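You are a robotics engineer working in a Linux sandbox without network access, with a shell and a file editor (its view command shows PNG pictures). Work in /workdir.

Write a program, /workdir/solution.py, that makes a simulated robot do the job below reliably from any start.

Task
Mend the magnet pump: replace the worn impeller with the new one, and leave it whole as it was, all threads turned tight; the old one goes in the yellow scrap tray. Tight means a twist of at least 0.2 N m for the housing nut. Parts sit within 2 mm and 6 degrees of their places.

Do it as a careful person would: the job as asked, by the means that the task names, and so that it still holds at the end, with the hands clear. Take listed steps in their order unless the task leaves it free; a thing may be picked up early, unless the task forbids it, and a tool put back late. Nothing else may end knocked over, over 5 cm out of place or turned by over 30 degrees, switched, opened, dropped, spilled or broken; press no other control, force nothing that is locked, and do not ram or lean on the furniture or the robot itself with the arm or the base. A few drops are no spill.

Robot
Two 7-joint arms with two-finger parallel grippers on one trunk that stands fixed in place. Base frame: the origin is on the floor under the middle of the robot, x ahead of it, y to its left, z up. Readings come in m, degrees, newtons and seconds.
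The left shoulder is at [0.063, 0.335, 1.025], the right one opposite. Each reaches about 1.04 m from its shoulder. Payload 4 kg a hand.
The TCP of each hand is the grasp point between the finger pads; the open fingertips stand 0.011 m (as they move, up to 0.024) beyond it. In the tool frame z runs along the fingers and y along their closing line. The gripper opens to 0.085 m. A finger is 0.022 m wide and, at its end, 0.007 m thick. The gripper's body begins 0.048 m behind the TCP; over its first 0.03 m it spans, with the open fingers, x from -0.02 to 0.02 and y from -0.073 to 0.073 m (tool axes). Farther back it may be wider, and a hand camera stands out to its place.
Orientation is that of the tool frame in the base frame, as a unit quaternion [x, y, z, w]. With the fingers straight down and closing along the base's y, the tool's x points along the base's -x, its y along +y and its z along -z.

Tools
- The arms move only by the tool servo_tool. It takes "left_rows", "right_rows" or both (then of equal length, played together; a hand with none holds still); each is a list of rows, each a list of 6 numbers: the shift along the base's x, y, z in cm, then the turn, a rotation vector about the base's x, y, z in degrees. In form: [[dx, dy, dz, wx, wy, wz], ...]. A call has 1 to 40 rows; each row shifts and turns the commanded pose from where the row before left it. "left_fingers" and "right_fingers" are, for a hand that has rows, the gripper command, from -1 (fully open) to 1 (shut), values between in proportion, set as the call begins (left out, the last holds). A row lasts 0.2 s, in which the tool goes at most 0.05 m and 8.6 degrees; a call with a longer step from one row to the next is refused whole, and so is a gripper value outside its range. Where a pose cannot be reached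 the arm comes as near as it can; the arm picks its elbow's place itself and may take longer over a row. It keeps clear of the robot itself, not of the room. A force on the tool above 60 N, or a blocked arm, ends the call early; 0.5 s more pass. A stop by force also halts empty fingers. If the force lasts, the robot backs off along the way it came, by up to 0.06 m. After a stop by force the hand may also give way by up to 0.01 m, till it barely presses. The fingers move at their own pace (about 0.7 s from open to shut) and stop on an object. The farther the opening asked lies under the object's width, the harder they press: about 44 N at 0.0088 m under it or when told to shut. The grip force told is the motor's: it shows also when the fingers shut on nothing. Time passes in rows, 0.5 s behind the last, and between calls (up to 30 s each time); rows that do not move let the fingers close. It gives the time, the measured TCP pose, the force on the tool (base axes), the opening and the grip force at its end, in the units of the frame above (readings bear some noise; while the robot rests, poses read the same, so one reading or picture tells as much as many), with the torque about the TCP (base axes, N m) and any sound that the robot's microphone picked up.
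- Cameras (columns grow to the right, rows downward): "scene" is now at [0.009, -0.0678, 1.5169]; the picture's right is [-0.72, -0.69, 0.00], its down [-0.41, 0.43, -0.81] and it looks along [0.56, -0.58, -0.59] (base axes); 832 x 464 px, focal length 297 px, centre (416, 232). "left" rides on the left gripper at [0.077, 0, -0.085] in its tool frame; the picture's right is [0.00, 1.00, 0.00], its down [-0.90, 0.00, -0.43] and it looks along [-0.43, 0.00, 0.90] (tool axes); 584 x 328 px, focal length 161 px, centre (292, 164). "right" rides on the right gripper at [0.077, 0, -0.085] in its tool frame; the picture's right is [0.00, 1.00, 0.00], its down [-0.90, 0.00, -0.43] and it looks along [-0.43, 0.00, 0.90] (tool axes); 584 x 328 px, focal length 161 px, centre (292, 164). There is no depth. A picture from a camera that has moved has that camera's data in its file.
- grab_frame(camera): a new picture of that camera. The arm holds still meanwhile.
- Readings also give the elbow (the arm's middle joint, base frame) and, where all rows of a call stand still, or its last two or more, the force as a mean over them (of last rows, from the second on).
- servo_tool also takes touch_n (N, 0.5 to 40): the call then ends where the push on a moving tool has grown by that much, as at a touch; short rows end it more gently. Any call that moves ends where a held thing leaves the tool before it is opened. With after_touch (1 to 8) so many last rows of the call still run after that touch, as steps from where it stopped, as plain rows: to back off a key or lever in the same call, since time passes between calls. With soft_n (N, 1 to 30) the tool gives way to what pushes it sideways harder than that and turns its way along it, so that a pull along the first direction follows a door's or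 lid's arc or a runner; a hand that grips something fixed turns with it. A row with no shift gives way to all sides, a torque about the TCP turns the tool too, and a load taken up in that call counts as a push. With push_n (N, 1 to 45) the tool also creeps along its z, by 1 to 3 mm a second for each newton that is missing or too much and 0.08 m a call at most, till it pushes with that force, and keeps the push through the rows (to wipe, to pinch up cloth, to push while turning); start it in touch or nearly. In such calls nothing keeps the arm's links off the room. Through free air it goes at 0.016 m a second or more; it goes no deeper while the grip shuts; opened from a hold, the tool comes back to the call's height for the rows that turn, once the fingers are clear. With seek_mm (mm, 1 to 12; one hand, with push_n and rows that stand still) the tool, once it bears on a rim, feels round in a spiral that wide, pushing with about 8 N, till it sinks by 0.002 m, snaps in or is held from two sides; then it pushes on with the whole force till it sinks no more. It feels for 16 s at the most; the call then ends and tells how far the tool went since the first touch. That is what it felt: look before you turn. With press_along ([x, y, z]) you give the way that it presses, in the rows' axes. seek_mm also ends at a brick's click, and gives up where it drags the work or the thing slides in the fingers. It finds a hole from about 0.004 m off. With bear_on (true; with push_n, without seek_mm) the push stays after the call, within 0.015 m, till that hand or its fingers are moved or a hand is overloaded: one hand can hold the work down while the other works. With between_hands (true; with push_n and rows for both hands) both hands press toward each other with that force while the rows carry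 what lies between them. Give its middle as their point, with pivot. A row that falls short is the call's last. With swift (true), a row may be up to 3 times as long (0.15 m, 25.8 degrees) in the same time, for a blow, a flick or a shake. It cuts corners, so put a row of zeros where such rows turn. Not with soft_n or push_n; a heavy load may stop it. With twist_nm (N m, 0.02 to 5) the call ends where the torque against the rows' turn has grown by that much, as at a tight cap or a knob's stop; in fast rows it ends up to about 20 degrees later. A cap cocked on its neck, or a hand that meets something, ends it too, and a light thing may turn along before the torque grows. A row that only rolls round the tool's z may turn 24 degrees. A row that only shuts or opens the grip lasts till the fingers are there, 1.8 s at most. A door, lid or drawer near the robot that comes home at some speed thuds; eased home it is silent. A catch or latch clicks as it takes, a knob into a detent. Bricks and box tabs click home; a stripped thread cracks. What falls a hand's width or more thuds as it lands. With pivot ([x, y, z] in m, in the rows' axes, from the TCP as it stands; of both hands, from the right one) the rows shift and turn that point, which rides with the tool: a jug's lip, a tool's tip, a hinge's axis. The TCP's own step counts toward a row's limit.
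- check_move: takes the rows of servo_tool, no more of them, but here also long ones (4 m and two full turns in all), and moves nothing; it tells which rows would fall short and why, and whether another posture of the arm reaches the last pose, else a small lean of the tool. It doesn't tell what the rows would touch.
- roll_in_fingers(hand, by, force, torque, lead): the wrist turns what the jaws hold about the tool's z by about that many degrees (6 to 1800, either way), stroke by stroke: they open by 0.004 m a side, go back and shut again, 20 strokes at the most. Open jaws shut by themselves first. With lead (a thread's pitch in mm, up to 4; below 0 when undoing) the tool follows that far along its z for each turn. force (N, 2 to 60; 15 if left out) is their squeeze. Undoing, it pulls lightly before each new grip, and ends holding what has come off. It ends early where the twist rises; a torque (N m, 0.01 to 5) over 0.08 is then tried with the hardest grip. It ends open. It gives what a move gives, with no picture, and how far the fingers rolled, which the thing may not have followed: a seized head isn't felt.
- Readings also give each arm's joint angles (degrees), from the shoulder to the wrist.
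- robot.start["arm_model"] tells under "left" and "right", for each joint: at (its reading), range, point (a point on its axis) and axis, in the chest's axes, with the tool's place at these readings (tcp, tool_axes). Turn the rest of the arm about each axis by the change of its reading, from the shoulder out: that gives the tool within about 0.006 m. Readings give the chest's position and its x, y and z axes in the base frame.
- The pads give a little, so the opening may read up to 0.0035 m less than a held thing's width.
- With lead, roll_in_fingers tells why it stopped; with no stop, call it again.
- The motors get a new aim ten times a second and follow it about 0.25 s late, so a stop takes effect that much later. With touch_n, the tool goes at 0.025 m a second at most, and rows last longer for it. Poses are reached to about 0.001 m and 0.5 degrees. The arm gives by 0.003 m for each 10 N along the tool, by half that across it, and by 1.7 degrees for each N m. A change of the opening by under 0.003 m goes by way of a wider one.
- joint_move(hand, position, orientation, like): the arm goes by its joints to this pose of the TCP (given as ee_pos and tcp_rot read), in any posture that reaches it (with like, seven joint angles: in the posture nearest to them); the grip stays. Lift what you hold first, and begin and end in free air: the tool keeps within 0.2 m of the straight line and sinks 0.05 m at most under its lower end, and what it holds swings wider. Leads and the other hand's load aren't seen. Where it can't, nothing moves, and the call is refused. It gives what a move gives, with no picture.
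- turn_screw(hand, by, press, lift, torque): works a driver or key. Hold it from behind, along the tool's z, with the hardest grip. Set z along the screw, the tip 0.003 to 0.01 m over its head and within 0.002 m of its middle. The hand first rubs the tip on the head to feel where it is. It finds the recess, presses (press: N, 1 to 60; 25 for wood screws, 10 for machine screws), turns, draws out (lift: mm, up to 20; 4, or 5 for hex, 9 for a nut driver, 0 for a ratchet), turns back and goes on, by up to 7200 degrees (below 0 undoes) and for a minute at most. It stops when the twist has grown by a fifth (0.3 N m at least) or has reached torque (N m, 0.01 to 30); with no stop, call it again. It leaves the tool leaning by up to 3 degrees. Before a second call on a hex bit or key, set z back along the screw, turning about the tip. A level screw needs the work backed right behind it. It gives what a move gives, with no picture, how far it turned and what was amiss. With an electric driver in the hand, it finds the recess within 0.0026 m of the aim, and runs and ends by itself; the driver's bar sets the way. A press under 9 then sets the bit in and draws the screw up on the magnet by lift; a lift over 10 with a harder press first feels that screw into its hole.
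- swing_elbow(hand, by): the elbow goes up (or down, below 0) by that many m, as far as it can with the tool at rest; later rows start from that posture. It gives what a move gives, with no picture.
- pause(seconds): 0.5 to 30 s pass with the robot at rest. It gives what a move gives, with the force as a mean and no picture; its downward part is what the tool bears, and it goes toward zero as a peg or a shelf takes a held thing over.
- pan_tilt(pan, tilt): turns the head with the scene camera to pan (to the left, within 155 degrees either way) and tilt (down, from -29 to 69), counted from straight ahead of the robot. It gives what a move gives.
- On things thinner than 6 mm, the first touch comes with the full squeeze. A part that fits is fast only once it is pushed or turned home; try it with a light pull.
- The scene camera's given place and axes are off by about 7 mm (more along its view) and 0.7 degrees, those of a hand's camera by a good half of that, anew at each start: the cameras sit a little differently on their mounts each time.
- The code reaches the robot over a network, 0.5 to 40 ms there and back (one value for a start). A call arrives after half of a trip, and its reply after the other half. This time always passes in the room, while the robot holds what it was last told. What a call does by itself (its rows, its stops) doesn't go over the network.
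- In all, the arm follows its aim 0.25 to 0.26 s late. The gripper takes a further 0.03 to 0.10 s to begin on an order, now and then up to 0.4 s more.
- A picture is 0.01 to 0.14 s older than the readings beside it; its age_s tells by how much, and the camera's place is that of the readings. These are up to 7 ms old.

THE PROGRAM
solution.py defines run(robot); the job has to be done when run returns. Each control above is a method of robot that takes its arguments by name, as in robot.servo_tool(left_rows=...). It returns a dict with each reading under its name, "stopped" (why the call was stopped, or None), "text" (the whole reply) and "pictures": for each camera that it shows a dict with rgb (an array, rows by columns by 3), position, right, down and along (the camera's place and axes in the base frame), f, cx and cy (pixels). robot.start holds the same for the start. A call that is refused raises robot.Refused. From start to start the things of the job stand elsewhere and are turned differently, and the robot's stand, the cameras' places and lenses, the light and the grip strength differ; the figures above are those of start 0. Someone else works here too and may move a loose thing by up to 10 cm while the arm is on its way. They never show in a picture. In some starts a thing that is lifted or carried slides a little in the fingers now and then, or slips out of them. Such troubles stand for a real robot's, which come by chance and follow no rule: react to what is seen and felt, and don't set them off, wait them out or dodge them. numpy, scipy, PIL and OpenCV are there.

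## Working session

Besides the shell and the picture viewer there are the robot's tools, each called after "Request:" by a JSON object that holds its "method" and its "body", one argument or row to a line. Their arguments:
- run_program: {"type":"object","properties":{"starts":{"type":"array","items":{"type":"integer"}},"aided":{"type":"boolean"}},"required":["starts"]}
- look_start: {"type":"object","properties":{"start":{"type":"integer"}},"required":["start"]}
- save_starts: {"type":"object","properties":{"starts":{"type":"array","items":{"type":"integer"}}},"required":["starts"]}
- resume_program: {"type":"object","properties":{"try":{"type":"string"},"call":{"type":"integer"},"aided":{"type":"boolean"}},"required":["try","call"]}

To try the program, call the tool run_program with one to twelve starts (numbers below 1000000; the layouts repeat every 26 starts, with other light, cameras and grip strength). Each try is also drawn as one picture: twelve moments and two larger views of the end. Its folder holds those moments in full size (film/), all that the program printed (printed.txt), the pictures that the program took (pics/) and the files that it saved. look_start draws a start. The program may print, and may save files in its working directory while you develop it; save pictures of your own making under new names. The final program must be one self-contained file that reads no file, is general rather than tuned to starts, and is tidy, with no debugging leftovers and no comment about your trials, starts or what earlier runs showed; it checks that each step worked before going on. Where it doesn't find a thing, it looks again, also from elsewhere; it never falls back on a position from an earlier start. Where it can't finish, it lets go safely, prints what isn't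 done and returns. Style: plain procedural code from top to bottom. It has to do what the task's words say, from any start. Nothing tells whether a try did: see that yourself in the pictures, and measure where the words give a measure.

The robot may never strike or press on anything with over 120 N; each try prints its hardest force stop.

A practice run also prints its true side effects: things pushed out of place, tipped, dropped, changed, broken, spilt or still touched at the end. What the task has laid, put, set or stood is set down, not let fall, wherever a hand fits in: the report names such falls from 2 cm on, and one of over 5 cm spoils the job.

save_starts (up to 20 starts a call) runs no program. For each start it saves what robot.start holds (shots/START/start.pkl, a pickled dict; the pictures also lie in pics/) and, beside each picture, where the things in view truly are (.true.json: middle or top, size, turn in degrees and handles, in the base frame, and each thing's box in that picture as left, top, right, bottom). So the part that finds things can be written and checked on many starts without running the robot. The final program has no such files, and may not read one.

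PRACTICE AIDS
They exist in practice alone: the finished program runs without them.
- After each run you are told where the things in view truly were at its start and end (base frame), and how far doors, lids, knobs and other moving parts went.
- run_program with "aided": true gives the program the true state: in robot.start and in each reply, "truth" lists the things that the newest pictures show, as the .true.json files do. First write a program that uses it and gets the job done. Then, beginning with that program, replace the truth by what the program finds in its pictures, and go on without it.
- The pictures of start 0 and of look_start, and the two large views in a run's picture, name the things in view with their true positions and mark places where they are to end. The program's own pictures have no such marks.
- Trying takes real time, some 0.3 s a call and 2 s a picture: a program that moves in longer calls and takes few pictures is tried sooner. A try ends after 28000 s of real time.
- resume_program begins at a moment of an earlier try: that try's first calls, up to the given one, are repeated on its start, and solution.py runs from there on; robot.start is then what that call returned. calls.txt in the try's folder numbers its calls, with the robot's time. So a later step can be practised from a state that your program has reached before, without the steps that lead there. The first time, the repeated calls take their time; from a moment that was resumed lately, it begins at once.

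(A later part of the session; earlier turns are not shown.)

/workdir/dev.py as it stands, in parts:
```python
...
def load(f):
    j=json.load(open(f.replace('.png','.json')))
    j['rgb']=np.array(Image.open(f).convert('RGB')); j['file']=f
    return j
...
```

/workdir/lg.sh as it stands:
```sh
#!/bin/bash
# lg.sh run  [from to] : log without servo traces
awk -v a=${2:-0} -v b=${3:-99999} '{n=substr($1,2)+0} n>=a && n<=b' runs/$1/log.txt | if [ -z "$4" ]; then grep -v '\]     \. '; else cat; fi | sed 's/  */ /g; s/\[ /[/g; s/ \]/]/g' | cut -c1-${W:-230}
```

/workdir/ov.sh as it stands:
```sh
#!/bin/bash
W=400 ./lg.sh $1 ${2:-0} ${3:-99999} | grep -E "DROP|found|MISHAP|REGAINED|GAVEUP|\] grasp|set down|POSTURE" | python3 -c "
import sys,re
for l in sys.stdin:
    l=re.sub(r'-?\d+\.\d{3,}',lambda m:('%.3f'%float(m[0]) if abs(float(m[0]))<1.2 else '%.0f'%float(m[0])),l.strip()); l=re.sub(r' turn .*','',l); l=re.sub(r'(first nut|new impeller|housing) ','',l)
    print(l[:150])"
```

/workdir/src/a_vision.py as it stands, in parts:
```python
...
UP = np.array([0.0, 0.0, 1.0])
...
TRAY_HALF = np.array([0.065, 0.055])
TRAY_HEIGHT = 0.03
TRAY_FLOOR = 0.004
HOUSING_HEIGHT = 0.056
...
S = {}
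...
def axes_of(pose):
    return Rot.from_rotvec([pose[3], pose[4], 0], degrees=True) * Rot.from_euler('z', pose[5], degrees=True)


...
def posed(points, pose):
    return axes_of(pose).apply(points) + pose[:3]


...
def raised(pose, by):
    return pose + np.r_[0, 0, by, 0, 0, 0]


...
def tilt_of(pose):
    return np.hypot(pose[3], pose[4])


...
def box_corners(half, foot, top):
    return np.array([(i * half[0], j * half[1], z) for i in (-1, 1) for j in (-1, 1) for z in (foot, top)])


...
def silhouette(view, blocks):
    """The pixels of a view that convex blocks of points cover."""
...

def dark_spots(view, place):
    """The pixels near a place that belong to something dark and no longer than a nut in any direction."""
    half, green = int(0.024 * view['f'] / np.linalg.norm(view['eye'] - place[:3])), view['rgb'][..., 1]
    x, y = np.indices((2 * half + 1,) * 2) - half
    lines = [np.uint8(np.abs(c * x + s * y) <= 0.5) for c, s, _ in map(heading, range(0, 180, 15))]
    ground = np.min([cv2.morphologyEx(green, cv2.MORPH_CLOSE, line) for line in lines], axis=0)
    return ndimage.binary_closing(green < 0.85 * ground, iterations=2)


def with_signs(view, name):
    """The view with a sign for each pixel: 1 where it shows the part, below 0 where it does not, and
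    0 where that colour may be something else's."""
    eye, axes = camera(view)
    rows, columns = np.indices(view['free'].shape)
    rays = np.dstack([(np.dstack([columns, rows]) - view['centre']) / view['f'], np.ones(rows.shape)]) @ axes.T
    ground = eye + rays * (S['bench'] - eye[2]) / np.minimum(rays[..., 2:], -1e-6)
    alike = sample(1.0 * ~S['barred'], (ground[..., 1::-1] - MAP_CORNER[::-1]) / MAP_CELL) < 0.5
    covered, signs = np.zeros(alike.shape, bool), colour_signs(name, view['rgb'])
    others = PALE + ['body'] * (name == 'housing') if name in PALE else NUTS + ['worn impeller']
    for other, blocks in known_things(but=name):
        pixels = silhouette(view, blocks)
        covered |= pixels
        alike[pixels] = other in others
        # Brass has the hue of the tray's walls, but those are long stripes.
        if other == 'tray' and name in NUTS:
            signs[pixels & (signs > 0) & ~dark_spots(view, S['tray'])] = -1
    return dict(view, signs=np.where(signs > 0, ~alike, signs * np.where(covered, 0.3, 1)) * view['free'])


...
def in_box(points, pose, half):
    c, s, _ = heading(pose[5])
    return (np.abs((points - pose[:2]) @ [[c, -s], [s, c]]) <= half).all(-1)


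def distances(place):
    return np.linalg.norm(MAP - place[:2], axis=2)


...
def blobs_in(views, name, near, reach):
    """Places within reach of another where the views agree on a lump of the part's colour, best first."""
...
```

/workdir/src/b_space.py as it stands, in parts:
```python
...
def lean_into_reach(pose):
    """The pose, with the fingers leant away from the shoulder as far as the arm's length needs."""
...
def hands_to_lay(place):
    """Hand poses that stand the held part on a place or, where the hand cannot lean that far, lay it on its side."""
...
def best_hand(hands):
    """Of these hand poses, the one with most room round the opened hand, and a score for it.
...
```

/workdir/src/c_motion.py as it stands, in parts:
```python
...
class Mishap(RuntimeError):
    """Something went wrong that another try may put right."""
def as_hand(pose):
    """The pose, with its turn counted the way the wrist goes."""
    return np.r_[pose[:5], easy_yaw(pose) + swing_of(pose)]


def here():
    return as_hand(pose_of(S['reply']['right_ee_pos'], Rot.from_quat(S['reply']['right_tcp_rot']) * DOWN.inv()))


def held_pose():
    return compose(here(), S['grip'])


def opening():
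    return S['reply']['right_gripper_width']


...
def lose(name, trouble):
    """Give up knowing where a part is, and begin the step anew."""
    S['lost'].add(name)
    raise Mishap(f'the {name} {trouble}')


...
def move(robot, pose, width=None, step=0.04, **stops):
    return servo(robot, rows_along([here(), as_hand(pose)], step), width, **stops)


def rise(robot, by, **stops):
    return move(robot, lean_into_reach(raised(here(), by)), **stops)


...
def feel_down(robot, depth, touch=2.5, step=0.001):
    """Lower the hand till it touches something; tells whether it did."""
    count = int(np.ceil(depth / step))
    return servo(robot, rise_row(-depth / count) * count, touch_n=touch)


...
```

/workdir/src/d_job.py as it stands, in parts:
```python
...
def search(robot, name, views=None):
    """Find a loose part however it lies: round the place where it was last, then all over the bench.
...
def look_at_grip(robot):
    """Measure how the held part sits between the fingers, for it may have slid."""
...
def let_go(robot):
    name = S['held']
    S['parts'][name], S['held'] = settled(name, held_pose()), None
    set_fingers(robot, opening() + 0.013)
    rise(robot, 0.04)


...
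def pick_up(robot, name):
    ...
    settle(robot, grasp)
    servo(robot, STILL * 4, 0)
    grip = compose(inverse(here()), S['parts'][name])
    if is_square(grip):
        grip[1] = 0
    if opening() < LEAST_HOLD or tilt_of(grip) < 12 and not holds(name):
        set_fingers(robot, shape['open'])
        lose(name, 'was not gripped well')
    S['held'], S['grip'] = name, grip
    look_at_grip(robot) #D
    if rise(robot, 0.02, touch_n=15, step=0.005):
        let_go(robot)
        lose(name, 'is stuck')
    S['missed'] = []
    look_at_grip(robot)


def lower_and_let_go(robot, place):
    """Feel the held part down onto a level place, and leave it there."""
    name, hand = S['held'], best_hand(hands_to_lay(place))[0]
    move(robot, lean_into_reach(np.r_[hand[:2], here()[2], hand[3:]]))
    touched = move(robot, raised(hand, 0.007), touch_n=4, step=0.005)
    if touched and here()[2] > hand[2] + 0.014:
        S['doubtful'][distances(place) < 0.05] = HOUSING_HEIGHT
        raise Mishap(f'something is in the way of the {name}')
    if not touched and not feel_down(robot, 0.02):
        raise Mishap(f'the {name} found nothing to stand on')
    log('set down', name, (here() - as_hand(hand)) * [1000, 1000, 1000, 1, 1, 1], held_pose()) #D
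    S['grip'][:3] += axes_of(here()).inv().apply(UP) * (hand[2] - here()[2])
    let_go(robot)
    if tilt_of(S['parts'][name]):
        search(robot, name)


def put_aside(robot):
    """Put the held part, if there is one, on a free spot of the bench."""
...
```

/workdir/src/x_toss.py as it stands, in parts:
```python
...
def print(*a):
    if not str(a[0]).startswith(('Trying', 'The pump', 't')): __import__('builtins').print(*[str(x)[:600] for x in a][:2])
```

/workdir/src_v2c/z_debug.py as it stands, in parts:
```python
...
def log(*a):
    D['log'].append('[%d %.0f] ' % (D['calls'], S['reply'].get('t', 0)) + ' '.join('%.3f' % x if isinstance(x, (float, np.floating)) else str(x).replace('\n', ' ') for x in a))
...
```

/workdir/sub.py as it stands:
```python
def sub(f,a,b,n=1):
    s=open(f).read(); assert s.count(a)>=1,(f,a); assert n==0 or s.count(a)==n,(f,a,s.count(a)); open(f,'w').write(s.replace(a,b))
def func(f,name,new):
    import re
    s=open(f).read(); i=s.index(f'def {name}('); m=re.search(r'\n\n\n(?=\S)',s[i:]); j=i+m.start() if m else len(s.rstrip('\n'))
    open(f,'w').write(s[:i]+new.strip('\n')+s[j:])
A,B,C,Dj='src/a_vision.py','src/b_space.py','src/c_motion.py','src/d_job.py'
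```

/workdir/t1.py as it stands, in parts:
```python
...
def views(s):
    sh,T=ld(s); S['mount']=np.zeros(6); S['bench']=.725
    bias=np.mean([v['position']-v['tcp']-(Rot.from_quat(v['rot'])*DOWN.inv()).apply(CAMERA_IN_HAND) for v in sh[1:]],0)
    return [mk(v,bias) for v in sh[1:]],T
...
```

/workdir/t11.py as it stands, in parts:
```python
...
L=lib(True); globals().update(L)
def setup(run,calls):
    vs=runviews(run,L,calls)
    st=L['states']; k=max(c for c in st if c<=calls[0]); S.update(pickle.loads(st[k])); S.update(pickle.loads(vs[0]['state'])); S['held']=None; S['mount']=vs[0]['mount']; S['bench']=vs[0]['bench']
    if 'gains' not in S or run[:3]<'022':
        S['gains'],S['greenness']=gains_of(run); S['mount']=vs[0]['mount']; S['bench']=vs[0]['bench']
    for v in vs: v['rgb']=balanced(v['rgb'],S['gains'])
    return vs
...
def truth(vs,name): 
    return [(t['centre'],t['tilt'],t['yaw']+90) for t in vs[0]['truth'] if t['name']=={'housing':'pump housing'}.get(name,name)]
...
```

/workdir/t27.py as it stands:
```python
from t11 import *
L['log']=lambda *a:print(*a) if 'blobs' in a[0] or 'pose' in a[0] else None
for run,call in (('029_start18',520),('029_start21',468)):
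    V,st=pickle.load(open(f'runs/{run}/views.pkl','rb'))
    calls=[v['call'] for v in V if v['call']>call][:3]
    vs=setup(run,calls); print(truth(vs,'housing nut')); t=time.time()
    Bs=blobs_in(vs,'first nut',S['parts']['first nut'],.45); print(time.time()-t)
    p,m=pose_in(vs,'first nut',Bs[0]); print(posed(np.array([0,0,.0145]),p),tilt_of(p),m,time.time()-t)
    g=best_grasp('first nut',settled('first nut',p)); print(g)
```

```bash
cd /workdir && for r in runs/0[0-2]*; do [ -f $r/log.txt ] || continue; grep -q DROP $r/log.txt && continue; python3 - $r <<'E'
import sys,re
r=sys.argv[1]; L=open(r+'/log.txt').read().split('\n')
if not any('MARK tighten' in l or 'FAIL' in l for l in L): sys.exit()
for i,l in enumerate(L):
    if 'MISHAP' in l and 'slipped' in l:
        step=[x for x in L[:i] if 'MARK' in x][-1].split('MARK ')[1]
        tr=[x for x in L[:i] if ']     . ' in x][-1]
        f=next((x for x in L[i:] if ' found ' in x),'')
        m=re.search(r'tilt \S+',f)
        print(r[5:],step,'|',re.sub(r'\s+',' ',tr.split(' . ')[1].split(' F ')[0])[:110],'|',re.sub(r'\s+',' ',f.split('[')[2][:24]) if f else '',m[0] if m else '', 'FAIL' if any('FAIL' in x for x in L) else '')
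E
done; for r in runs/0[0-2]*; do [ -f $r/log.txt ] || continue; grep -q DROP $r/log.txt && continue; grep -q "MARK tighten" $r/log.txt && echo $r; done | wc -l
```

```text
017_start1 screw_on second nut | 16 [ 65.1 -199.4 70.3 0. 0. 78.6] @ [667.1 -30.9 866.1 -0. -0.3 261.6] | 0.6406 0.0554 0.7251 0.  tilt 1/0 
017_start12 take_off housing | 12 [-103.2 237.8 -13.8 -0. -0.1 28.9] @ [616.3 -45. 869.9 0.2 -0.1 206.5] |  0.6892 -0.204 0 tilt 57/53 
017_start12 put_in housing | 14 [102.5 322.3 70.8 0.2 -0.4 26.1] @ [ 648.9 -451.9 871.2 0.1 -0. 164.4] |  0.6081 -0.5802 0.7254  tilt 0/0 
021_start22 take_off first nut | 12 [ -0.5 0.7 -58.7 -0. 0.1 0.2] {'touch_n': 4} @ [689.6 -9.7 793.4 0. -0.1 221.8] |  0.6894 -0.0109 0.7252  tilt 1/0 
021_start29 take_off second nut | 16 [-49.4 166.2 -21.4 -0.4 0.3 -81.7] @ [642.3 52. 831.3 -0.4 0. 213.4] |  0.6485 0.0338 0.72 tilt 1/0 FAIL
021_start37 screw_on first nut | 18 [ 67.2 -151. 70.3 -0. -0.1 82.5] @ [ 712.6 -154.8 881.1 -0.1 -0.1 223.4] |  0.6751 -0.1264 0.7362  tilt 88/90 
021_start37 screw_on first nut | 28 [ 14.4 47.8 45.4 -8.9 11.6 -181.3] @ [ 680.8 -140. 818.5 5.8 0.8 230. ] |  0.6916 -0.103 0.731  tilt 70/74 
021_start37 screw_on first nut | 17 [ -0.9 38.9 46.5 -28.2 -72.4 46.4] @ [ 705.8 -112.4 821.2 7.9 -9.4 139.2] |  0.7572 -0.1262 0.75 tilt 179/180 
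021_start43 screw_on second nut | 18 [ 78. -75.3 71.3 0. 0.1 86.9] @ [642.3 -64.5 868.3 -0.1 -0.3 237.5] |  0.6172 -0.0394 0.7252  tilt 0/0 
021_start43 screw_on third nut | 19 [ 95.8 58.7 70.3 -0.2 0.1 100.1] @ [ 638.9 -240.3 867.1 -0.3 0. 231.7] |  0.6093 -0.2575 0.72 tilt 1/0 
028_start277 put_in new impeller | 5 [ 0. 0. 20. 0. 0. 0.] {'touch_n': 15} @ [ 621.4 -361. 797.8 -0.1 0.2 177.3] |  0.6213 -0.3601 0.7247  tilt 1/0 
028_start29 screw_on third nut | 19 [ 64. 84.4 70.9 0.1 -0.1 103.2] @ [ 644.3 -271.4 868.1 -0.3 0.1 208.2] |  0.603 -0.2427 0.75 tilt 179/180 
28
```

```bash
cd /workdir && W=220 ./lg.sh 029_start10 296 341 1 | grep -v -E "refit|blobs" | tail -42
```

```text
[310 517] . 1 [0. 0. 12. 0. 0. 0.] @ [615.1 -282.5 816.6 -0. 0.2 289.7] F [-0.2, -1.2, -0.5] M 0.020 w 0.015 
[311 518] . 1 [0. 0. 12. 0. 0. 0.] @ [615.4 -282.3 828.3 -0. 0.2 289.7] F [-0.3, 0.0, -0.6] M -0.010 w 0.015 
[311 518] MARK regain new impeller
[312 522] . 14 [-0.8 -104.8 4.7 -0.1 -0.2 -70.9] @ [615.8 -386.2 833.1 -0.2 0.2 218.8] F [0.6, -0.3, -1.4] M 0.030 w 0.015 
[313 522] held new impeller [-3.2762 -22.1305 -25.5403 -70.3822 11.2308 167.8278] ERR [9.8 -6.1 24.6] tilt 71/84 turn 26.4/-55.0
[314 524] . 6 [-2.8 -2.7 0. 0.3 -0.1 45.] @ [613.3 -388.9 833.5 0.2 -0.3 263.9] F [-0.7, -1.1, -0.8] M -0.020 w 0.015 
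[315 527] . 12 [-0.3 -0. -59.5 -0.2 0.3 -0.1] {'touch_n': 4} @ [612.7 -389. 792.7 0.2 -0.1 263.8] F [-0.1, -0.4, 0.3] M 0.050 w 0.015 STOP stopped in row 10 (right hand): the force on the tool changed by as much as was a
[315 527] MISHAP something is in the way of the new impeller
[316 527] . 1 [0. 0. 12. 0. 0. 0.] @ [611.9 -389.3 803.7 0.1 -0.1 263.8] F [-0.4, -0.5, -1.9] M -0.010 w 0.015 
[317 529] . 1 [0. 0. 12. 0. 0. 0.] @ [611.7 -387.7 814.8 -0.1 0.3 263.8] F [0.7, 0.0, -1.8] M -0.010 w 0.015 
[318 530] . 1 [0. 0. 12. 0. 0. 0.] @ [612.6 -388.2 826.4 -0.1 0.3 263.8] F [-0.5, 0.2, -1.3] M 0.000 w 0.015 
[318 530] MARK regain new impeller
[319 533] . 11 [-2.2 -107. 6.6 0. -0.4 -40.8] @ [610.4 -496.2 834.5 -0.1 -0.4 223.1] F [-1.4, 0.1, -0.9] M -0.020 w 0.015 
[320 533] held new impeller [-3.2762 -22.1305 -25.5403 -70.3822 11.2308 167.8278] ERR [10.5 -5.1 24.] tilt 71/84 turn 31.1/-51.0
[321 534] . 2 [-0.7 0.5 0. 0. 0.4 15.] @ [609.8 -496.1 834.9 -0.1 0.1 238.2] F [0.4, -0.2, -0.8] M 0.020 w 0.015 
[322 536] . 13 [-0.1 0.4 -60.9 0.1 -0.1 -0.1] {'touch_n': 4} @ [608.6 -495.7 792.8 -0.1 0.1 238.2] F [0.0, -0.1, 0.6] M -0.020 w 0.015 STOP stopped in row 11 (right hand): the force on the tool changed by as much as was 
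[322 536] MISHAP something is in the way of the new impeller
[323 538] . 1 [0. 0. 12. 0. 0. 0.] @ [609.8 -496. 806.1 -0.2 0. 238.2] F [0.2, -0.3, -0.7] M 0.000 w 0.015 
[324 538] . 1 [0. 0. 12. 0. 0. 0.] @ [609.4 -496. 817.4 -0.1 0.1 238.2] F [0.2, 0.2, -1.7] M 0.040 w 0.015 
[325 539] . 1 [0. 0. 12. 0. 0. 0.] @ [609.8 -496.5 829. -0.2 0. 238.2] F [-0.2, -0.3, -1.0] M -0.020 w 0.015 
[325 539] MARK regain new impeller
[326 542] . 12 [18.8 -130.4 4. 0.1 -0.1 -56.] @ [627.7 -626.2 833.2 0.1 0. 181.9] F [0.5, -0.4, -0.5] M -0.010 w 0.015 
[327 542] held new impeller [-3.2762 -22.1305 -25.5403 -70.3822 11.2308 167.8278] ERR [4.6 -10.6 23.7] tilt 71/84 turn -10.2/268.0
[328 543] . 1 [0.9 -0.7 0. -0.1 -0. 0.2] @ [629.1 -626.6 833.1 0.1 0.1 182.4] F [0.0, -0.9, -1.0] M 0.000 w 0.015 
[329 546] . 12 [-0.5 -0.3 -59.1 -0.1 -0.1 -0.2] {'touch_n': 4} @ [629.4 -627.2 792.9 0. -0.3 181.9] F [-1.0, 0.0, 0.1] M -0.010 w 0.015 STOP stopped in row 11 (right hand): the force on the tool changed by as much as was
[329 546] MISHAP something is in the way of the new impeller
[330 547] . 1 [0. 0. 12. 0. 0. 0.] @ [628.9 -626. 804.6 0. -0.3 181.9] F [0.2, 0.6, -0.8] M -0.020 w 0.015 
[331 547] . 1 [0. 0. 12. 0. 0. 0.] @ [629.5 -626.1 816.9 0. -0.3 181.9] F [0.0, -0.2, -0.6] M -0.020 w 0.015 
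[332 548] . 1 [0. 0. 12. 0. 0. 0.] @ [630. -627.5 829. -0.1 -0.3 181.9] F [0.4, -0.3, -0.7] M 0.020 w 0.015 
[332 548] MARK regain new impeller
[333 551] . 12 [-35.1 -105.2 4. 0.3 0.3 -54.2] @ [593.7 -732.3 832. 0.2 0.2 128.] F [0.0, -0.4, -0.7] M -0.040 w 0.015 
[334 551] held new impeller [-3.2762 -22.1305 -25.5403 -70.3822 11.2308 167.8278] ERR [-6.1 -10.3 24.5] tilt 71/84 turn -64.3/214.0
[335 552] . 1 [1.2 -0.4 0. -0.2 -0.2 -0.3] @ [595.7 -732.8 832.1 0.2 0.2 127.6] F [-0.1, 0.7, 0.0] M 0.020 w 0.015 
[336 555] . 12 [-0.8 0.1 -58.1 -0.2 -0.2 0.1] {'touch_n': 4} @ [594.9 -732.4 792.7 -0.4 -0.2 127.6] F [-0.2, -0.5, 0.1] M 0.000 w 0.015 STOP stopped in row 11 (right hand): the force on the tool changed by as much as was
[336 555] MISHAP something is in the way of the new impeller
[337 556] . 1 [0. 0. 12. 0. 0. 0.] @ [594.3 -732.9 803.8 -0.4 -0.1 127.6] F [-0.3, 0.3, -1.2] M 0.020 w 0.015 
[338 556] . 1 [0. 0. 12. 0. 0. 0.] @ [594.7 -732.8 816.5 -0.4 -0.2 127.6] F [-0.1, -0.5, -1.1] M 0.000 w 0.015 
[339 557] . 1 [0. 0. 12. 0. 0. 0.] @ [595.8 -731.7 828.6 -0.4 -0.1 127.6] F [0.4, -0.2, -1.6] M -0.020 w 0.015 
[339 557] MARK regain new impeller
[340 562] . 19 [-5.9 208.1 4.4 0.4 0.4 107.1] @ [589.8 -524.1 833.3 0.1 0.1 234.9] F [0.6, 0.2, -0.6] M 0.010 w 0.000 STOP stopped in row 19 (right hand): the held thing left the tool; the commanded pose is now the measu
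[340 562] MISHAP the new impeller slipped out of the fingers
[341 562] . 1 [0. 0. 12. 0. 0. 0.] @ [589.3 -524.8 845.9 0.1 0.1 234.9] F [-0.6, 0.7, -0.3] M -0.010 w 0.000 heard: thud, thud
```

```bash
cd /workdir && cat hist.py | head -30; ./ov.sh 029_start16 | head -70
```

```text
import sys,pickle,numpy as np
V,_=pickle.load(open(f'runs/{sys.argv[1]}/views.pkl','rb')); name=sys.argv[2]; a,b=(int(x) for x in sys.argv[3:5]) if len(sys.argv)>3 else (0,99999)
last=None
for v in V:
    if not a<=v['call']<=b: continue
    T=sorted((tuple(np.round(t['centre'],3).tolist()),t.get('tilt')) for t in v['truth'] if name in t['name'] and 'centre' in t)
    if T!=last: print(v['call'],v['held'],T)
    last=T
[33 63] found [0.569 -0.232 0.725 0. 0. 3] ERR [1.1 0.6 0.] tilt 0/0
[33 63] grasp [0.569 -0.232 0.778 0. 0. -169] 0.000 [0. 0. -0.053 0. 0. 172]
[46 84] DROP [0.679 -0.233 0.872 -4 -19 -18]
[63 112] found [0.688 -0.330 0.769 180. 0. -144] ERR [0.2 0.6 0.8] tilt 179/180
[63 112] grasp [0.691 -0.335 0.772 22 12.5 120.] -60 [0.003 0. -0.005 0. -155. 156]
[81 140] set down [0.406 1 -2 0.123 -0.278 0.124] [0.569 -0.292 0.752 43 83 -51]
[95 165] found [0.559 -0.294 0.743 29 69 3] ERR [-0.4 0.9 0.7] tilt 74/76
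[95 165] grasp [0.595 -0.309 0.761 6 13 157] -25 [0.033 -0. -0.027 -0. -60. -154]
[114 193] set down [0.583 -1 2 -0.081 0.331 -0.207] [0.592 -0.307 0.727 0.112 0.231 -2]
[116 196] grasp [0.593 -0.307 0.778 0. 0. 137] -45 [0. 0. -0.053 0. 0. -140]
[130 209] REGAINED 124
[131 212] DROP [0.695 -0.505 0.785 -3 -15 29]
[148 240] found [0.638 -0.557 0.744 75 12 7] ERR [0.2 0.6 0.9] tilt 76/75
[148 240] grasp [0.644 -0.596 0.761 16 3 99] -56 [0.033 0. -0.027 -0. -60. -92]
[165 270] set down [0.505 0.372 -0.870 0.119 -0.115 -0.191] [0.645 -0.593 0.724 0.259 -0.138 79]
[167 272] grasp [0.644 -0.594 0.778 0. 0. 156] 0.000 [0. 0. -0.053 0. 0. -77]
[179 284] REGAINED 70
[195 310] found [0.646 -0.594 0.725 0. 0. -5] ERR [-0.2 0.5 -0.4] tilt 1/0
[195 310] grasp [0.646 -0.594 0.778 0. 0. 156] 0.000 [0. 0. -0.053 0. 0. -161]
[209 328] REGAINED 43
[210 333] DROP [0.780 -0.169 0.868 16 -14 68]
[227 360] found [0.804 -0.181 0.745 -74 -13 -9] ERR [0. 0.3 2.3] tilt 75/75
[227 360] grasp [0.797 -0.159 0.766 2 -10 190] -3 [0.001 0.022 -0.022 75 -3 169]
[244 390] set down [0.834 0.758 3 -0.034 -0.254 -0.067] [0.724 -0.079 0.746 -62 -43 26]
[258 415] found [0.724 -0.082 0.743 -59 -46 -4] ERR [0.6 -0.2 0.8] tilt 75/76
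[258 415] grasp [0.696 -0.045 0.760 -46 -28 139] -65 [-0.014 0. -0.047 0. 22. -148]
[277 448] set down [0.267 0.637 0.067 -0.227 -0.079 0.305] [0.696 -0.046 0.725 -0.273 0.024 147]
[279 450] grasp [0.696 -0.045 0.778 0. 0. -156] 0.000 [0. 0. -0.053 -0. -0. -57]
[293 464] REGAINED 130
[294 467] DROP [0.769 -0.267 0.830 11 -16 158]
[311 496] found [0.823 -0.330 0.769 180. 0. -137] ERR [0.5 0.4 0.6] tilt 179/180
[311 496] grasp [0.820 -0.330 0.775 0. -10. -180.] -0.035 [-0.001 0. -0.006 0. 170. -137]
[330 525] set down [0.808 -0.495 -0.156 -0.08 0.082 0.169] [0.765 -0.346 0.773 170 -10 128]
[344 548] found [0.764 -0.348 0.769 180. 0. 25] ERR [0.4 0.1 1.1] tilt 179/180
[344 548] grasp [0.764 -0.348 0.777 -0. -0. -180.] 1 [0. -0. -0.007 -0. 180. 25]
[356 567] MISHAP the slipped out of the fingers
[371 592] found [0.695 -0.328 0.769 180. 0. -137] ERR [-0. 0.8 0.6] tilt 179/180
[371 592] grasp [0.698 -0.332 0.772 22 12.5 120.] -60 [0.003 0. -0.005 0. -155. 163]
[390 620] set down [-0.922 -0.462 0.476 0.068 -0.104 0.155] [0.567 -0.294 0.754 42 83 -44]
[404 646] found [0.563 -0.292 0.740 33 64 -3] ERR [-0.1 0.7 -0.9] tilt 72/76
[404 646] grasp [0.597 -0.309 0.76 6 11 153] -29 [0.033 0. -0.027 -0. -60. -156]
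[419 671] set down [0.732 0.108 0.994 0.100 -0.319 -0.141] [0.593 -0.306 0.726 0.172 -0.356 -3]
[421 673] grasp [0.593 -0.306 0.778 0. 0. 138] -45 [0. 0. -0.053 0. 0. -141]
[435 687] REGAINED 218
[436 689] DROP [0.643 -0.450 0.760 -10 -9 -10]
[453 716] found [0.627 -0.452 0.748 42 62 4] ERR [-0.1 0.2 1.4] tilt 75/76
[453 716] grasp [0.651 -0.465 0.770 0. 0. 491] -36 [0.025 0.009 -0.022 19 -72 -127]
[468 741] set down [-0.584 -0.682 0.981 0.077 0.085 -0.321] [0.586 -0.542 0.744 70 27 -31]
[482 764] found [0.589 -0.542 0.744 70 28 -18] ERR [0.7 0.6 1.1] tilt 76/75
[482 764] grasp [0.603 -0.582 0.761 38 4 120] -35 [0.024 0. -0.039 -0. -40. -145]
[498 792] set down [0.659 0.408 -0.433 0.257 0.117 -0.083] [0.605 -0.581 0.725 0.292 0.101 10]
[500 794] grasp [0.605 -0.582 0.778 0. 0. 155] 0.000 [0. 0. -0.053 0. 0. -145]
[514 808] REGAINED 118
[518 813] POSTURE [-37.7, 53.5, -54.6, 59.4, -138.3, -81.4, 153.3]
[532 847] found [0.604 -0.580 0.725 0. 0. 9] ERR [0.2 0.6 -0.2] tilt 0/0
[532 847] grasp [0.604 -0.580 0.778 0. 0. 155] 0.000 [0. 0. -0.053 0. 0. -146]
[541 862] REGAINED 52
[542 865] DROP [0.606 -0.414 0.797 -3 -6 8]
[559 892] found [0.611 -0.423 0.729 0. 0. -30] ERR [0.8 0.1 -0.1] tilt 1/0
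[559 892] grasp [0.611 -0.423 0.782 0. 0. 170] -0.000 [0. 0. -0.053 -0. -0. 160]
[573 912] REGAINED 46
[574 915] DROP [0.659 -0.291 0.854 -6 -17 -40]
[591 942] found [0.632 -0.351 0.744 54 -52 12] ERR [0.3 0.2 1.2] tilt 75/75
[591 942] grasp [0.614 -0.370 0.765 0. 0. 226] 50 [-0.026 -0. -0.022 -0. 75 146]
[605 970] set down [0.348 0.647 0.911 0.320 0.051 0.396] [0.584 -0.280 0.744 72 23 75]
[619 994] found [0.585 -0.281 0.744 72 20 75] ERR [0.1 0. 1.7] tilt 74/75
[619 994] grasp [0.595 -0.318 0.762 14 4 105] -76 [0.033 0. -0.027 0. -60. -30]
[638 1025] set down [-0.083 0.142 0.704 0.4 -0.222 0.116] [0.592 -0.306 0.726 0.239 -0.140 123]
[640 1027] grasp [0.592 -0.306 0.778 0. 0. 138] -45 [0. 0. -0.053 0. 0. -15]
[650 1038] REGAINED 121
```

```bash
cd /workdir && W=220 ./lg.sh 029_start10 280 309 1 | grep -v -E "refit|blobs" | tail -24; python3 hist.py 029_start16 "scrap tray" | awk '{print $1,$2,$3,$4,$5,$6,$7}' | head -30
```

```text
[291 484] pose new impeller [0.8771 -0.1523 0.7443 73.5831 -17.2208 4.4182] 0.699 356
[291 484] found new impeller [0.8771 -0.1523 0.7443 73.5831 -17.2208 4.4182] ERR [0.3 -0.1 1.8] tilt 76/75 turn 4.4/256.0
[291 484] MARK regain new impeller
[291 484] best grasp -0.090
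[291 484] grasp new impeller [0.866 -0.1747 0.7651 0.638 -19.9898 181.828] -9.080 [-0.0041 -0.022 -0.0236 -70.4409 11.3189 168.0545]
[292 496] . 18 [-18.2 4.8 -77.8 -39.5 -1.6 93.1] {'fingers': -0.6} @ [850. -173.3 809.1 0.6 -20. 182.1] F [-0.1, -1.0, -0.1] M -0.020 w 0.068 
[293 496] again new impeller [-0.9493 0.5383] -0.000 0.711
[294 498] . 3 [3. -1.2 -11.1 0.1 0.1 -0.2] {'touch_n': 4} @ [853.4 -175.9 798.4 0.6 -20. 182.] F [-1.4, -0.1, 0.4] M -0.020 w 0.068 
[295 500] . 8 [11.6 1.8 -33.3 0.1 0. -0.1] {'touch_n': 4} @ [866. -176.1 765.5 0.5 -20. 181.6] F [0.5, 0.0, 0.8] M 0.000 w 0.068 
[296 500] again new impeller [0.5926 -0.5525] -0.000 0.827
[297 500] . 1 [-0.7 1.4 -0.3 0. 0. 0.1] @ [865.3 -173.7 764.4 0.5 -20. 181.6] F [0.3, 0.1, -0.2] M 0.040 w 0.068 
[298 501] . 1 [-0.2 -0.3 0.5 0. 0. 0.1] @ [865.6 -173.6 766.2 0.5 -20. 181.6] F [-0.1, 0.4, 0.3] M -0.030 w 0.068 
[299 502] . 1 [-0.4 -0.4 -0.8 0. 0. 0.1] @ [865.1 -174. 763.9 0.8 -19.6 182.] F [-0.6, 1.4, 0.1] M 0.010 w 0.068 
[300 503] . 1 [-0.1 -0.1 0.8 -0.1 -0.3 -0.1] @ [865. -174.3 765.1 1.2 -20.1 182.] F [-0.8, 0.4, 0.7] M -0.010 w 0.068 
[301 504] . 4 [0. 0. 0. 0. 0. 0.] {'fingers': 1.0} @ [865. -174.3 767.1 0.7 -20.3 181.9] F [-0.99, -0.48, 2.23] M -0.020 w 0.048 
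[302 504] held new impeller [-3.2762 -22.1305 -25.5403 -70.3822 11.2308 167.8278] ERR [-2.7 2.5 1.8] tilt 76/76 turn 4.4/264.0
[303 507] . 5 [0. 0. 20. 0. 0. 0.] {'touch_n': 15} @ [864.7 -174.8 789.7 0.5 -20.6 181.9] F [0.1, -1.1, 4.6] M -0.010 w 0.017 
[304 507] held new impeller [-3.2762 -22.1305 -25.5403 -70.3822 11.2308 167.8278] ERR [-3.9 -8.1 24.4] tilt 75/78 turn 4.7/265.0
[305 513] . 23 [-247.9 -107.6 43.3 -19.7 20.2 105.7] @ [618. -283.1 827.1 -0.4 0.2 289.7] F [-0.6, -0.9, -1.1] M 0.000 w 0.015 
[306 513] held new impeller [-3.2762 -22.1305 -25.5403 -70.3822 11.2308 167.8278] ERR [8.5 7.2 23.6] tilt 72/84 turn 97.2/16.0
[307 514] . 1 [-1.2 0.7 0. 0.4 -0.2 0.2] @ [616.1 -281.6 827.2 0. 0. 290.2] F [-1.7, 0.6, -1.5] M -0.010 w 0.015 
[308 516] . 11 [0.7 -0.8 -53.2 0. 0. -0.3] {'touch_n': 4} @ [616.6 -281.6 792.7 -0. 0.2 289.6] F [-0.6, 0.2, 0.0] M 0.060 w 0.015 STOP stopped in row 9 (right hand): the force on the tool changed by as much as was asked;
[308 516] MISHAP something is in the way of the new impeller
[309 517] . 1 [0. 0. 12. 0. 0. 0.] @ [615.4 -282.3 804.4 -0. 0.2 289.7] F [0.3, 0.7, -1.5] M 0.000 w 0.015 
5 None [((0.63, -0.447, 0.74), 0)] 
9 None []    
13 None [((0.63, -0.447, 0.74), 0)] 
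138 None [((0.626, -0.445, 0.74), 0)] 
443 None [((0.627, -0.445, 0.74), 0)] 
581 None [((0.61, -0.509, 0.74), 0)] 
```

```bash
cd /workdir && python3 - <<'E'
from sub import *
func(Dj,'lower_and_let_go','''
def lower_and_let_go(robot, place):
    """Feel the held part down onto a level place, and leave it there."""
    name, hand = S['held'], best_hand(hands_to_lay(place))[0]
    move(robot, lean_into_reach(np.r_[hand[:2], here()[2], hand[3:]]))
    if not (move(robot, raised(hand, 0.007), touch_n=4, step=0.005) or feel_down(robot, 0.07)):
        raise Mishap(f'the {name} found nothing to stand on')
    log('set down', name, (here() - as_hand(hand)) * [1000, 1000, 1000, 1, 1, 1], held_pose()) #D
    # A touch that comes early means that the part hangs low in the fingers, or that something is in its way.
    early = here()[2] - hand[2]
    S['grip'][:3] -= axes_of(here()).inv().apply(UP) * early
    if early > 0.014:
        S['doubtful'][distances(place) < 0.05] = HOUSING_HEIGHT
        raise Mishap(f'something may be in the way of the {name}')
    let_go(robot)
    if tilt_of(S['parts'][name]):
        search(robot, name)
''')
sub(Dj,"""    S['held'], S['grip'] = name, grip
    look_at_grip(robot) #D
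    if rise(robot, 0.02, touch_n=15, step=0.005):
        let_go(robot)
        lose(name, 'is stuck')
""","""    S['held'], S['grip'], width = name, grip, opening()
    if rise(robot, 0.02, touch_n=15, step=0.005) or opening() < width - 0.012:
        let_go(robot)
        lose(name, 'does not come along')
""")
sub(A,"""    return ndimage.binary_closing(green < 0.85 * ground, iterations=2)""","""    return ndimage.binary_closing(ndimage.binary_opening(green < 0.85 * ground, np.ones((2, 2))), iterations=2)""")
E
python3 t27.py
```

```text
[([0.665, -0.383, 0.743], 180, 36.0), ([0.693, -0.113, 0.805], 0, 0.0), ([0.693, -0.207, 0.805], 0, 0.0)]
  blobs first nut [(0.664, -0.386, 0.012, 0.74, 0.87), (0.708, -0.354, 0.024, 0.5, 0.76), (0.676, -0.398, 0.06, 0.18, 0.41), (0.628, -0.31, 0.012, 0.15, 0.4)]
0.39650750160217285
  blobs first nut [(0.664, -0.386, 0.012, 0.74, 0.9), (0.704, -0.358, 0.032, 0.42, 0.7), (0.676, -0.398, 0.06, 0.18, 0.43)]
  pose first nut [   0.6653   -0.3839    0.7565 -173.9962  -44.3587  -95.4144] 0.8134715025906736 193
[ 0.6653 -0.3838  0.742 ] 179.56163169647152 0.8134715025906736 3.957827091217041
[  0.6667  -0.3846   0.7722   2.5      4.3301 150.    ]
[([0.644, -0.359, 0.741], 90, 82.0), ([0.693, -0.113, 0.805], 0, 0.0), ([0.693, -0.207, 0.805], 0, 0.0)]
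  blobs first nut [(0.64, -0.362, 0.012, 0.92, 1.02), (0.712, -0.286, 0.028, 0.6, 0.88), (0.704, -0.374, 0.028, 0.33, 0.59)]
0.41202378273010254
  blobs first nut [(0.64, -0.362, 0.012, 0.92, 1.06)]
  pose first nut [  0.6407  -0.3737   0.7406 -86.4303  17.2679  -5.9228] 0.7584745762711864 236
[ 0.6436 -0.3595  0.741 ] 88.13840111733685 0.7584745762711864 2.7048308849334717
[  0.6484  -0.3353   0.751  -62.8954  12.5658  78.7017]
```

```bash
cd /workdir && python3 - <<'E'
from sub import *
func(A,'dark_spots','''
def spots_in_tray(view):
    """The pixels on the tray, but for its corners, that are dark over less than a nut's length in every direction."""
    half, green = int(0.024 * view['f'] / np.linalg.norm(view['eye'] - S['tray'][:3])), view['rgb'][..., 1]
    x, y = np.indices((2 * half + 1,) * 2) - half
    lines = [np.uint8(np.abs(c * x + s * y) <= 0.5) for c, s, _ in map(heading, range(0, 180, 15))]
    ground = np.min([cv2.morphologyEx(green, cv2.MORPH_CLOSE, line) for line in lines], axis=0)
    posts = [posed(corner + box_corners((0.008, 0.008), 0, TRAY_HEIGHT), S['tray'])
             for corner in box_corners(TRAY_HALF - 0.003, -TRAY_FLOOR, 0)[::2]]
    spots = ndimage.binary_opening(green < 0.85 * ground, np.ones((2, 2))) & ~silhouette(view, posts)
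    return ndimage.binary_closing(spots, iterations=2)
''')
sub(A,"~dark_spots(view, S['tray'])","~spots_in_tray(view)")
E
python3 t27.py
cat > t28.py <<'E'
# nut searches of the toss runs: first-round blobs against the truth
from t11 import *
import re,glob
L['log']=lambda *a:None
for run in ('029_start1','029_start6','029_start18','029_start4','029_start10','029_start21'):
    V,st=pickle.load(open(f'runs/{run}/views.pkl','rb'))
    for l in open(f'runs/{run}/log.txt'):
        m=re.match(r'\[(\d+) \d+\] SEARCH (\w+ nut)',l)
        if not m: continue
        calls=[v['call'] for v in V if v['call']>int(m[1])][:3]
        vs=setup(run,calls); T=[np.array(t[0]) for t in truth(vs,'housing nut') if t[0][2]<.8]
        out=[]; L['log']=lambda *a:out.append(a[2])
        blobs_in(vs,m[2],S['parts'][m[2]],.45); L['log']=lambda *a:None
        print(run,m[1],[('TRUE' if any(np.hypot(*(t[:2]-b[:2]))<.02 for t in T) else 'tray' if in_box(np.array(b[:2]),S['tray'],TRAY_HALF+.01) else 'x',b[3],b[4]) for b in out[0]])
E
python3 t28.py
```

```text
[([0.665, -0.383, 0.743], 180, 36.0), ([0.693, -0.113, 0.805], 0, 0.0), ([0.693, -0.207, 0.805], 0, 0.0)]
  blobs first nut [(0.664, -0.386, 0.012, 0.74, 0.87), (0.676, -0.398, 0.06, 0.18, 0.43)]
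0.40094566345214844
  blobs first nut [(0.664, -0.386, 0.012, 0.74, 0.9), (0.676, -0.398, 0.06, 0.18, 0.44)]
  pose first nut [   0.6653   -0.3839    0.7565 -173.9962  -44.3587  -95.4144] 0.8134715025906736 193
[ 0.6653 -0.3838  0.742 ] 179.56163169647152 0.8134715025906736 3.9540891647338867
[  0.6667  -0.3846   0.7722   2.5      4.3301 150.    ]
[([0.644, -0.359, 0.741], 90, 82.0), ([0.693, -0.113, 0.805], 0, 0.0), ([0.693, -0.207, 0.805], 0, 0.0)]
  blobs first nut [(0.64, -0.362, 0.012, 0.92, 1.02), (0.716, -0.29, 0.024, 0.41, 0.69)]
0.4234495162963867
  blobs first nut [(0.64, -0.362, 0.012, 0.92, 1.06)]
  pose first nut [  0.6407  -0.3737   0.7406 -86.4303  17.2679  -5.9228] 0.7584745762711864 236
[ 0.6436 -0.3595  0.741 ] 88.13840111733685 0.7584745762711864 2.7080254554748535
[  0.6484  -0.3353   0.751  -62.8954  12.5658  78.7017]
029_start1 59 [('x', 0.98, 1.14), ('x', 0.19, 0.33), ('x', 0.25, 0.26), ('x', 0.14, 0.26)]
029_start1 171 [('TRUE', 0.97, 1.27), ('x', 0.26, 0.34), ('x', 0.18, 0.33), ('x', 0.22, 0.32)]
029_start1 217 [('TRUE', 0.79, 1.01), ('tray', 0.25, 0.41), ('x', 0.16, 0.21), ('x', 0.13, 0.06)]
029_start1 243 [('TRUE', 0.88, 1.15), ('x', 0.21, 0.31), ('tray', 0.21, 0.16), ('x', 0.16, 0.15)]
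029_start1 272 [('TRUE', 0.78, 1.07), ('x', 0.14, 0.31), ('tray', 0.11, 0.29), ('x', 0.19, 0.2)]
029_start1 305 [('TRUE', 0.79, 1.08), ('x', 0.13, 0.3), ('x', 0.18, 0.28), ('x', 0.2, 0.23)]
029_start1 352 [('TRUE', 0.97, 1.27), ('x', 0.27, 0.37), ('tray', 0.13, 0.37), ('x', 0.3, 0.35)]
029_start1 381 [('TRUE', 0.97, 1.12), ('tray', 0.21, 0.38), ('x', 0.17, 0.21), ('x', 0.14, 0.12)]
029_start1 414 [('TRUE', 0.81, 1.1), ('x', 0.12, 0.33), ('x', 0.11, 0.29), ('x', 0.12, 0.28)]
029_start1 461 [('TRUE', 0.84, 1.08), ('tray', 0.27, 0.46), ('x', 0.21, 0.28), ('x', 0.16, 0.2)]
029_start1 493 [('TRUE', 0.96, 1.26), ('tray', 0.25, 0.48), ('tray', 0.13, 0.37)]
029_start1 526 [('TRUE', 0.92, 1.21), ('tray', 0.24, 0.48), ('tray', 0.19, 0.44)]
029_start1 574 [('TRUE', 0.92, 1.21), ('x', 0.28, 0.37), ('x', 0.3, 0.35), ('x', 0.18, 0.33)]
029_start1 607 [('TRUE', 0.91, 1.2), ('x', 0.15, 0.34), ('x', 0.18, 0.32)]
029_start1 657 [('TRUE', 0.74, 1.03), ('x', 0.17, 0.25), ('x', 0.18, 0.23), ('x', 0.13, 0.09)]
029_start6 140 [('TRUE', 0.79, 1.07), ('tray', 0.1, 0.34), ('x', 0.18, 0.29), ('tray', 0.13, 0.23)]
029_start6 169 [('x', 0.95, 1.25), ('x', 0.29, 0.47), ('tray', 0.1, 0.28)]
029_start6 201 [('TRUE', 0.89, 1.19), ('x', 0.17, 0.35)]
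029_start6 253 [('TRUE', 0.78, 1.06), ('tray', 0.15, 0.42), ('tray', 0.15, 0.42)]
029_start6 328 [('TRUE', 0.92, 1.18), ('tray', 0.22, 0.46), ('tray', 0.11, 0.33), ('x', 0.11, 0.23)]
029_start6 357 [('TRUE', 0.9, 1.19), ('x', 0.1, 0.27)]
029_start6 406 [('TRUE', 0.82, 0.83), ('tray', 0.13, 0.37), ('tray', 0.14, 0.34), ('x', 0.18, 0.26)]
029_start6 439 [('TRUE', 0.59, 0.89), ('x', 0.22, 0.39), ('tray', 0.16, 0.34), ('tray', 0.17, 0.3)]
029_start6 492 [('tray', 0.31, 0.56)]
029_start18 133 [('TRUE', 0.64, 0.85)]
029_start18 180 [('TRUE', 0.81, 1.09)]
029_start18 212 [('TRUE', 0.95, 1.25)]
029_start18 244 [('TRUE', 0.93, 1.23), ('tray', 0.37, 0.59)]
029_start18 293 [('TRUE', 0.93, 1.2), ('x', 0.12, 0.21)]
029_start18 324 [('TRUE', 0.71, 1.0), ('x', 0.13, 0.25)]
029_start18 357 [('TRUE', 0.9, 1.19), ('x', 0.17, 0.28)]
029_start18 406 [('TRUE', 0.77, 1.01), ('x', 0.13, 0.18)]
029_start18 437 [('x', 0.96, 1.25), ('tray', 0.13, 0.39)]
029_start18 467 [('TRUE', 0.92, 1.22), ('tray', 0.1, 0.36), ('tray', 0.15, 0.29)]
029_start18 478 [('TRUE', 0.92, 1.22), ('tray', 0.34, 0.56)]
029_start18 525 [('TRUE', 0.74, 0.87), ('TRUE', 0.18, 0.43)]
029_start18 568 []
029_start18 599 []
029_start18 630 []
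029_start18 635 []
029_start18 640 []
029_start18 645 []
029_start18 650 []
029_start18 655 []
029_start4 141 [('TRUE', 0.89, 1.18), ('tray', 0.26, 0.54), ('x', 0.48, 0.5), ('x', 0.3, 0.4)]
029_start4 174 [('TRUE', 0.7, 0.99), ('tray', 0.42, 0.6), ('tray', 0.14, 0.42), ('x', 0.26, 0.2)]
029_start4 219 [('TRUE', 0.79, 1.05), ('tray', 0.47, 0.76), ('tray', 0.39, 0.64), ('x', 0.38, 0.58)]
029_start4 252 [('TRUE', 0.83, 1.12), ('tray', 0.64, 0.88), ('tray', 0.32, 0.44), ('x', 0.17, 0.38)]
029_start10 538 [('TRUE', 0.99, 1.29), ('x', 0.23, 0.4), ('x', 0.18, 0.39), ('x', 0.16, 0.36)]
029_start10 566 [('TRUE', 0.98, 1.22), ('tray', 0.12, 0.35), ('tray', 0.1, 0.32)]
029_start10 598 [('TRUE', 0.98, 1.28), ('x', 0.24, 0.42), ('x', 0.12, 0.32), ('tray', 0.12, 0.31)]
029_start10 626 [('TRUE', 0.95, 1.25), ('x', 0.14, 0.32)]
029_start21 475 [('TRUE', 0.92, 1.02), ('tray', 0.41, 0.69)]
029_start21 527 [('x', 0.12, 0.33)]
029_start21 546 [('x', 0.22, 0.43)]
029_start21 583 [('x', 0.17, 0.38)]Traceback (most recent call last):
  File "/workdir/t28.py", line 11, in <module>
    vs=setup(run,calls); T=[np.array(t[0]) for t in truth(vs,'housing nut') if t[0][2]<.8]
  File "/workdir/t11.py", line 5, in setup
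    vs=runviews(run,L,calls)
  File "/workdir/rv.py", line 19, in runviews
    ns['S']['bench']=V[-1]['bench']; ns['S']['mount']=V[-1]['mount']; ns['states']=st
                     ~^^^^
IndexError: list index out of range
```

```bash
cd /workdir && cat > t29.py <<'E'
import re,glob,ast,numpy as np
R={}
for f in sorted(glob.glob('runs/02[0-9]*/log.txt')):
    L=open(f).read().split('\n'); bl=[]
    for l in L:
        if 'SEARCH' in l: bl=[]
        if ' blobs ' in l: bl.append(ast.literal_eval(l[l.index('[',5):]))
        if ' found ' in l and 'ERR' in l:
            kind=re.search(r'(nut|impeller|housing)',l)[1]; e=np.array(re.search(r'ERR \[(.*?)\]',l)[1].split(),float)
            mk=float(prev.split(']')[-1].split()[0])
            R.setdefault((kind,np.linalg.norm(e)<15),[]).append((bl[-1][0][3] if bl[-1] else 0,mk,f.split('/')[1],l[:10]))
        prev=l
for k,v in R.items():
    print(k,len(v)); print('  low lumps',sorted(v)[:7]); print('  low marks',sorted(v,key=lambda x:x[1])[:5])
E
python3 t29.py
```

```text
('impeller', np.True_) 188
  low lumps [(0.33, 0.827, '029_start21', '[150 246] '), (0.43, 0.84, '029_start21', '[104 174] '), (0.64, 0.898, '029_start21', '[235 429] '), (0.65, 0.92, '029_start21', '[367 794] '), (0.66, 0.669, '020_start11', '[260 555] '), (0.66, 0.873, '029_start21', '[194 316] '), (0.66, 0.876, '029_start21', '[348 742] ')]
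  low marks [(0.71, 0.589, '020_start14', '[161 273] '), (0.69, 0.604, '020_start14', '[197 339] '), (0.69, 0.605, '020_start11', '[319 678] '), (0.91, 0.606, '020_start13', '[308 531] '), (0.77, 0.606, '029_start10', '[271 444] ')]
('housing', np.True_) 54
  low lumps [(0.8, 0.867, '020_start5', '[296 627] '), (0.82, 0.832, '029_start23', '[491 941] '), (0.89, 0.861, '020_start5', '[400 808] '), (0.9, 0.723, '029_start19', '[439 868] '), (0.9, 0.771, '029_start19', '[535 1040]'), (0.9, 0.889, '020_start5', '[432 857] '), (0.91, 0.901, '029_start23', '[439 860] ')]
  low marks [(0.96, 0.62, '029_start23', '[358 734] '), (0.94, 0.721, '029_start19', '[423 839] '), (0.92, 0.722, '029_start19', '[503 983] '), (0.9, 0.723, '029_start19', '[439 868] '), (0.93, 0.731, '029_start19', '[407 810] ')]
('nut', np.True_) 108
  low lumps [(0.45, 0.674, '020_start8', '[458 809] '), (0.52, 0.689, '020_start8', '[606 1034]'), (0.52, 0.699, '020_start8', '[517 902] '), (0.52, 0.713, '020_start8', '[240 472] '), (0.56, 0.605, '020_start2', '[280 537] '), (0.56, 0.638, '020_start2', '[493 917] '), (0.59, 0.799, '020_start8', '[177 359] ')]
  low marks [(0.85, 0.597, '020_start2', '[555 1016]'), (0.86, 0.597, '029_start1', '[229 410] '), (0.93, 0.601, '020_start9', '[450 840] '), (0.75, 0.602, '020_start2', '[180 361] '), (0.56, 0.605, '020_start2', '[280 537] ')]
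('housing', np.False_) 9
  low lumps [(0.93, 0.631, '020_start5', '[510 982] '), (0.94, 0.62, '020_start5', '[563 1068]'), (0.94, 0.624, '020_start5', '[612 1151]'), (0.94, 0.632, '020_start5', '[635 1198]'), (0.95, 0.615, '020_start5', '[680 1278]'), (0.95, 0.625, '020_start5', '[701 1317]'), (0.95, 0.628, '020_start5', '[535 1024]')]
  low marks [(0.95, 0.615, '020_start5', '[680 1278]'), (0.94, 0.62, '020_start5', '[563 1068]'), (0.94, 0.624, '020_start5', '[612 1151]'), (0.95, 0.625, '020_start5', '[701 1317]'), (0.95, 0.628, '020_start5', '[535 1024]')]
('impeller', np.False_) 10
  low lumps [(0.97, 0.508, '029_start12', '[452 945] '), (0.97, 0.509, '029_start12', '[235 482] '), (0.97, 0.519, '029_start12', '[509 1058]'), (0.98, 0.483, '029_start12', '[180 360] '), (0.98, 0.489, '029_start12', '[607 1276]'), (0.98, 0.505, '029_start12', '[293 598] '), (0.98, 0.51, '029_start12', '[344 709] ')]
  low marks [(0.98, 0.483, '029_start12', '[180 360] '), (0.98, 0.489, '029_start12', '[607 1276]'), (0.98, 0.505, '029_start12', '[293 598] '), (0.97, 0.508, '029_start12', '[452 945] '), (0.97, 0.509, '029_start12', '[235 482] ')]
('nut', np.False_) 7
  low lumps [(0.1, 0.574, '029_start18', '[549 940] '), (0.11, 0.489, '029_start18', '[592 1016]'), (0.11, 0.566, '029_start21', '[517 1116]'), (0.14, 0.626, '029_start18', '[623 1076]'), (0.15, 0.611, '029_start21', '[539 1166]'), (0.16, 0.585, '029_start21', '[576 1243]'), (0.19, 0.537, '029_start21', '[613 1319]')]
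  low marks [(0.11, 0.489, '029_start18', '[592 1016]'), (0.19, 0.537, '029_start21', '[613 1319]'), (0.11, 0.566, '029_start21', '[517 1116]'), (0.1, 0.574, '029_start18', '[549 940] '), (0.16, 0.585, '029_start21', '[576 1243]')]
```

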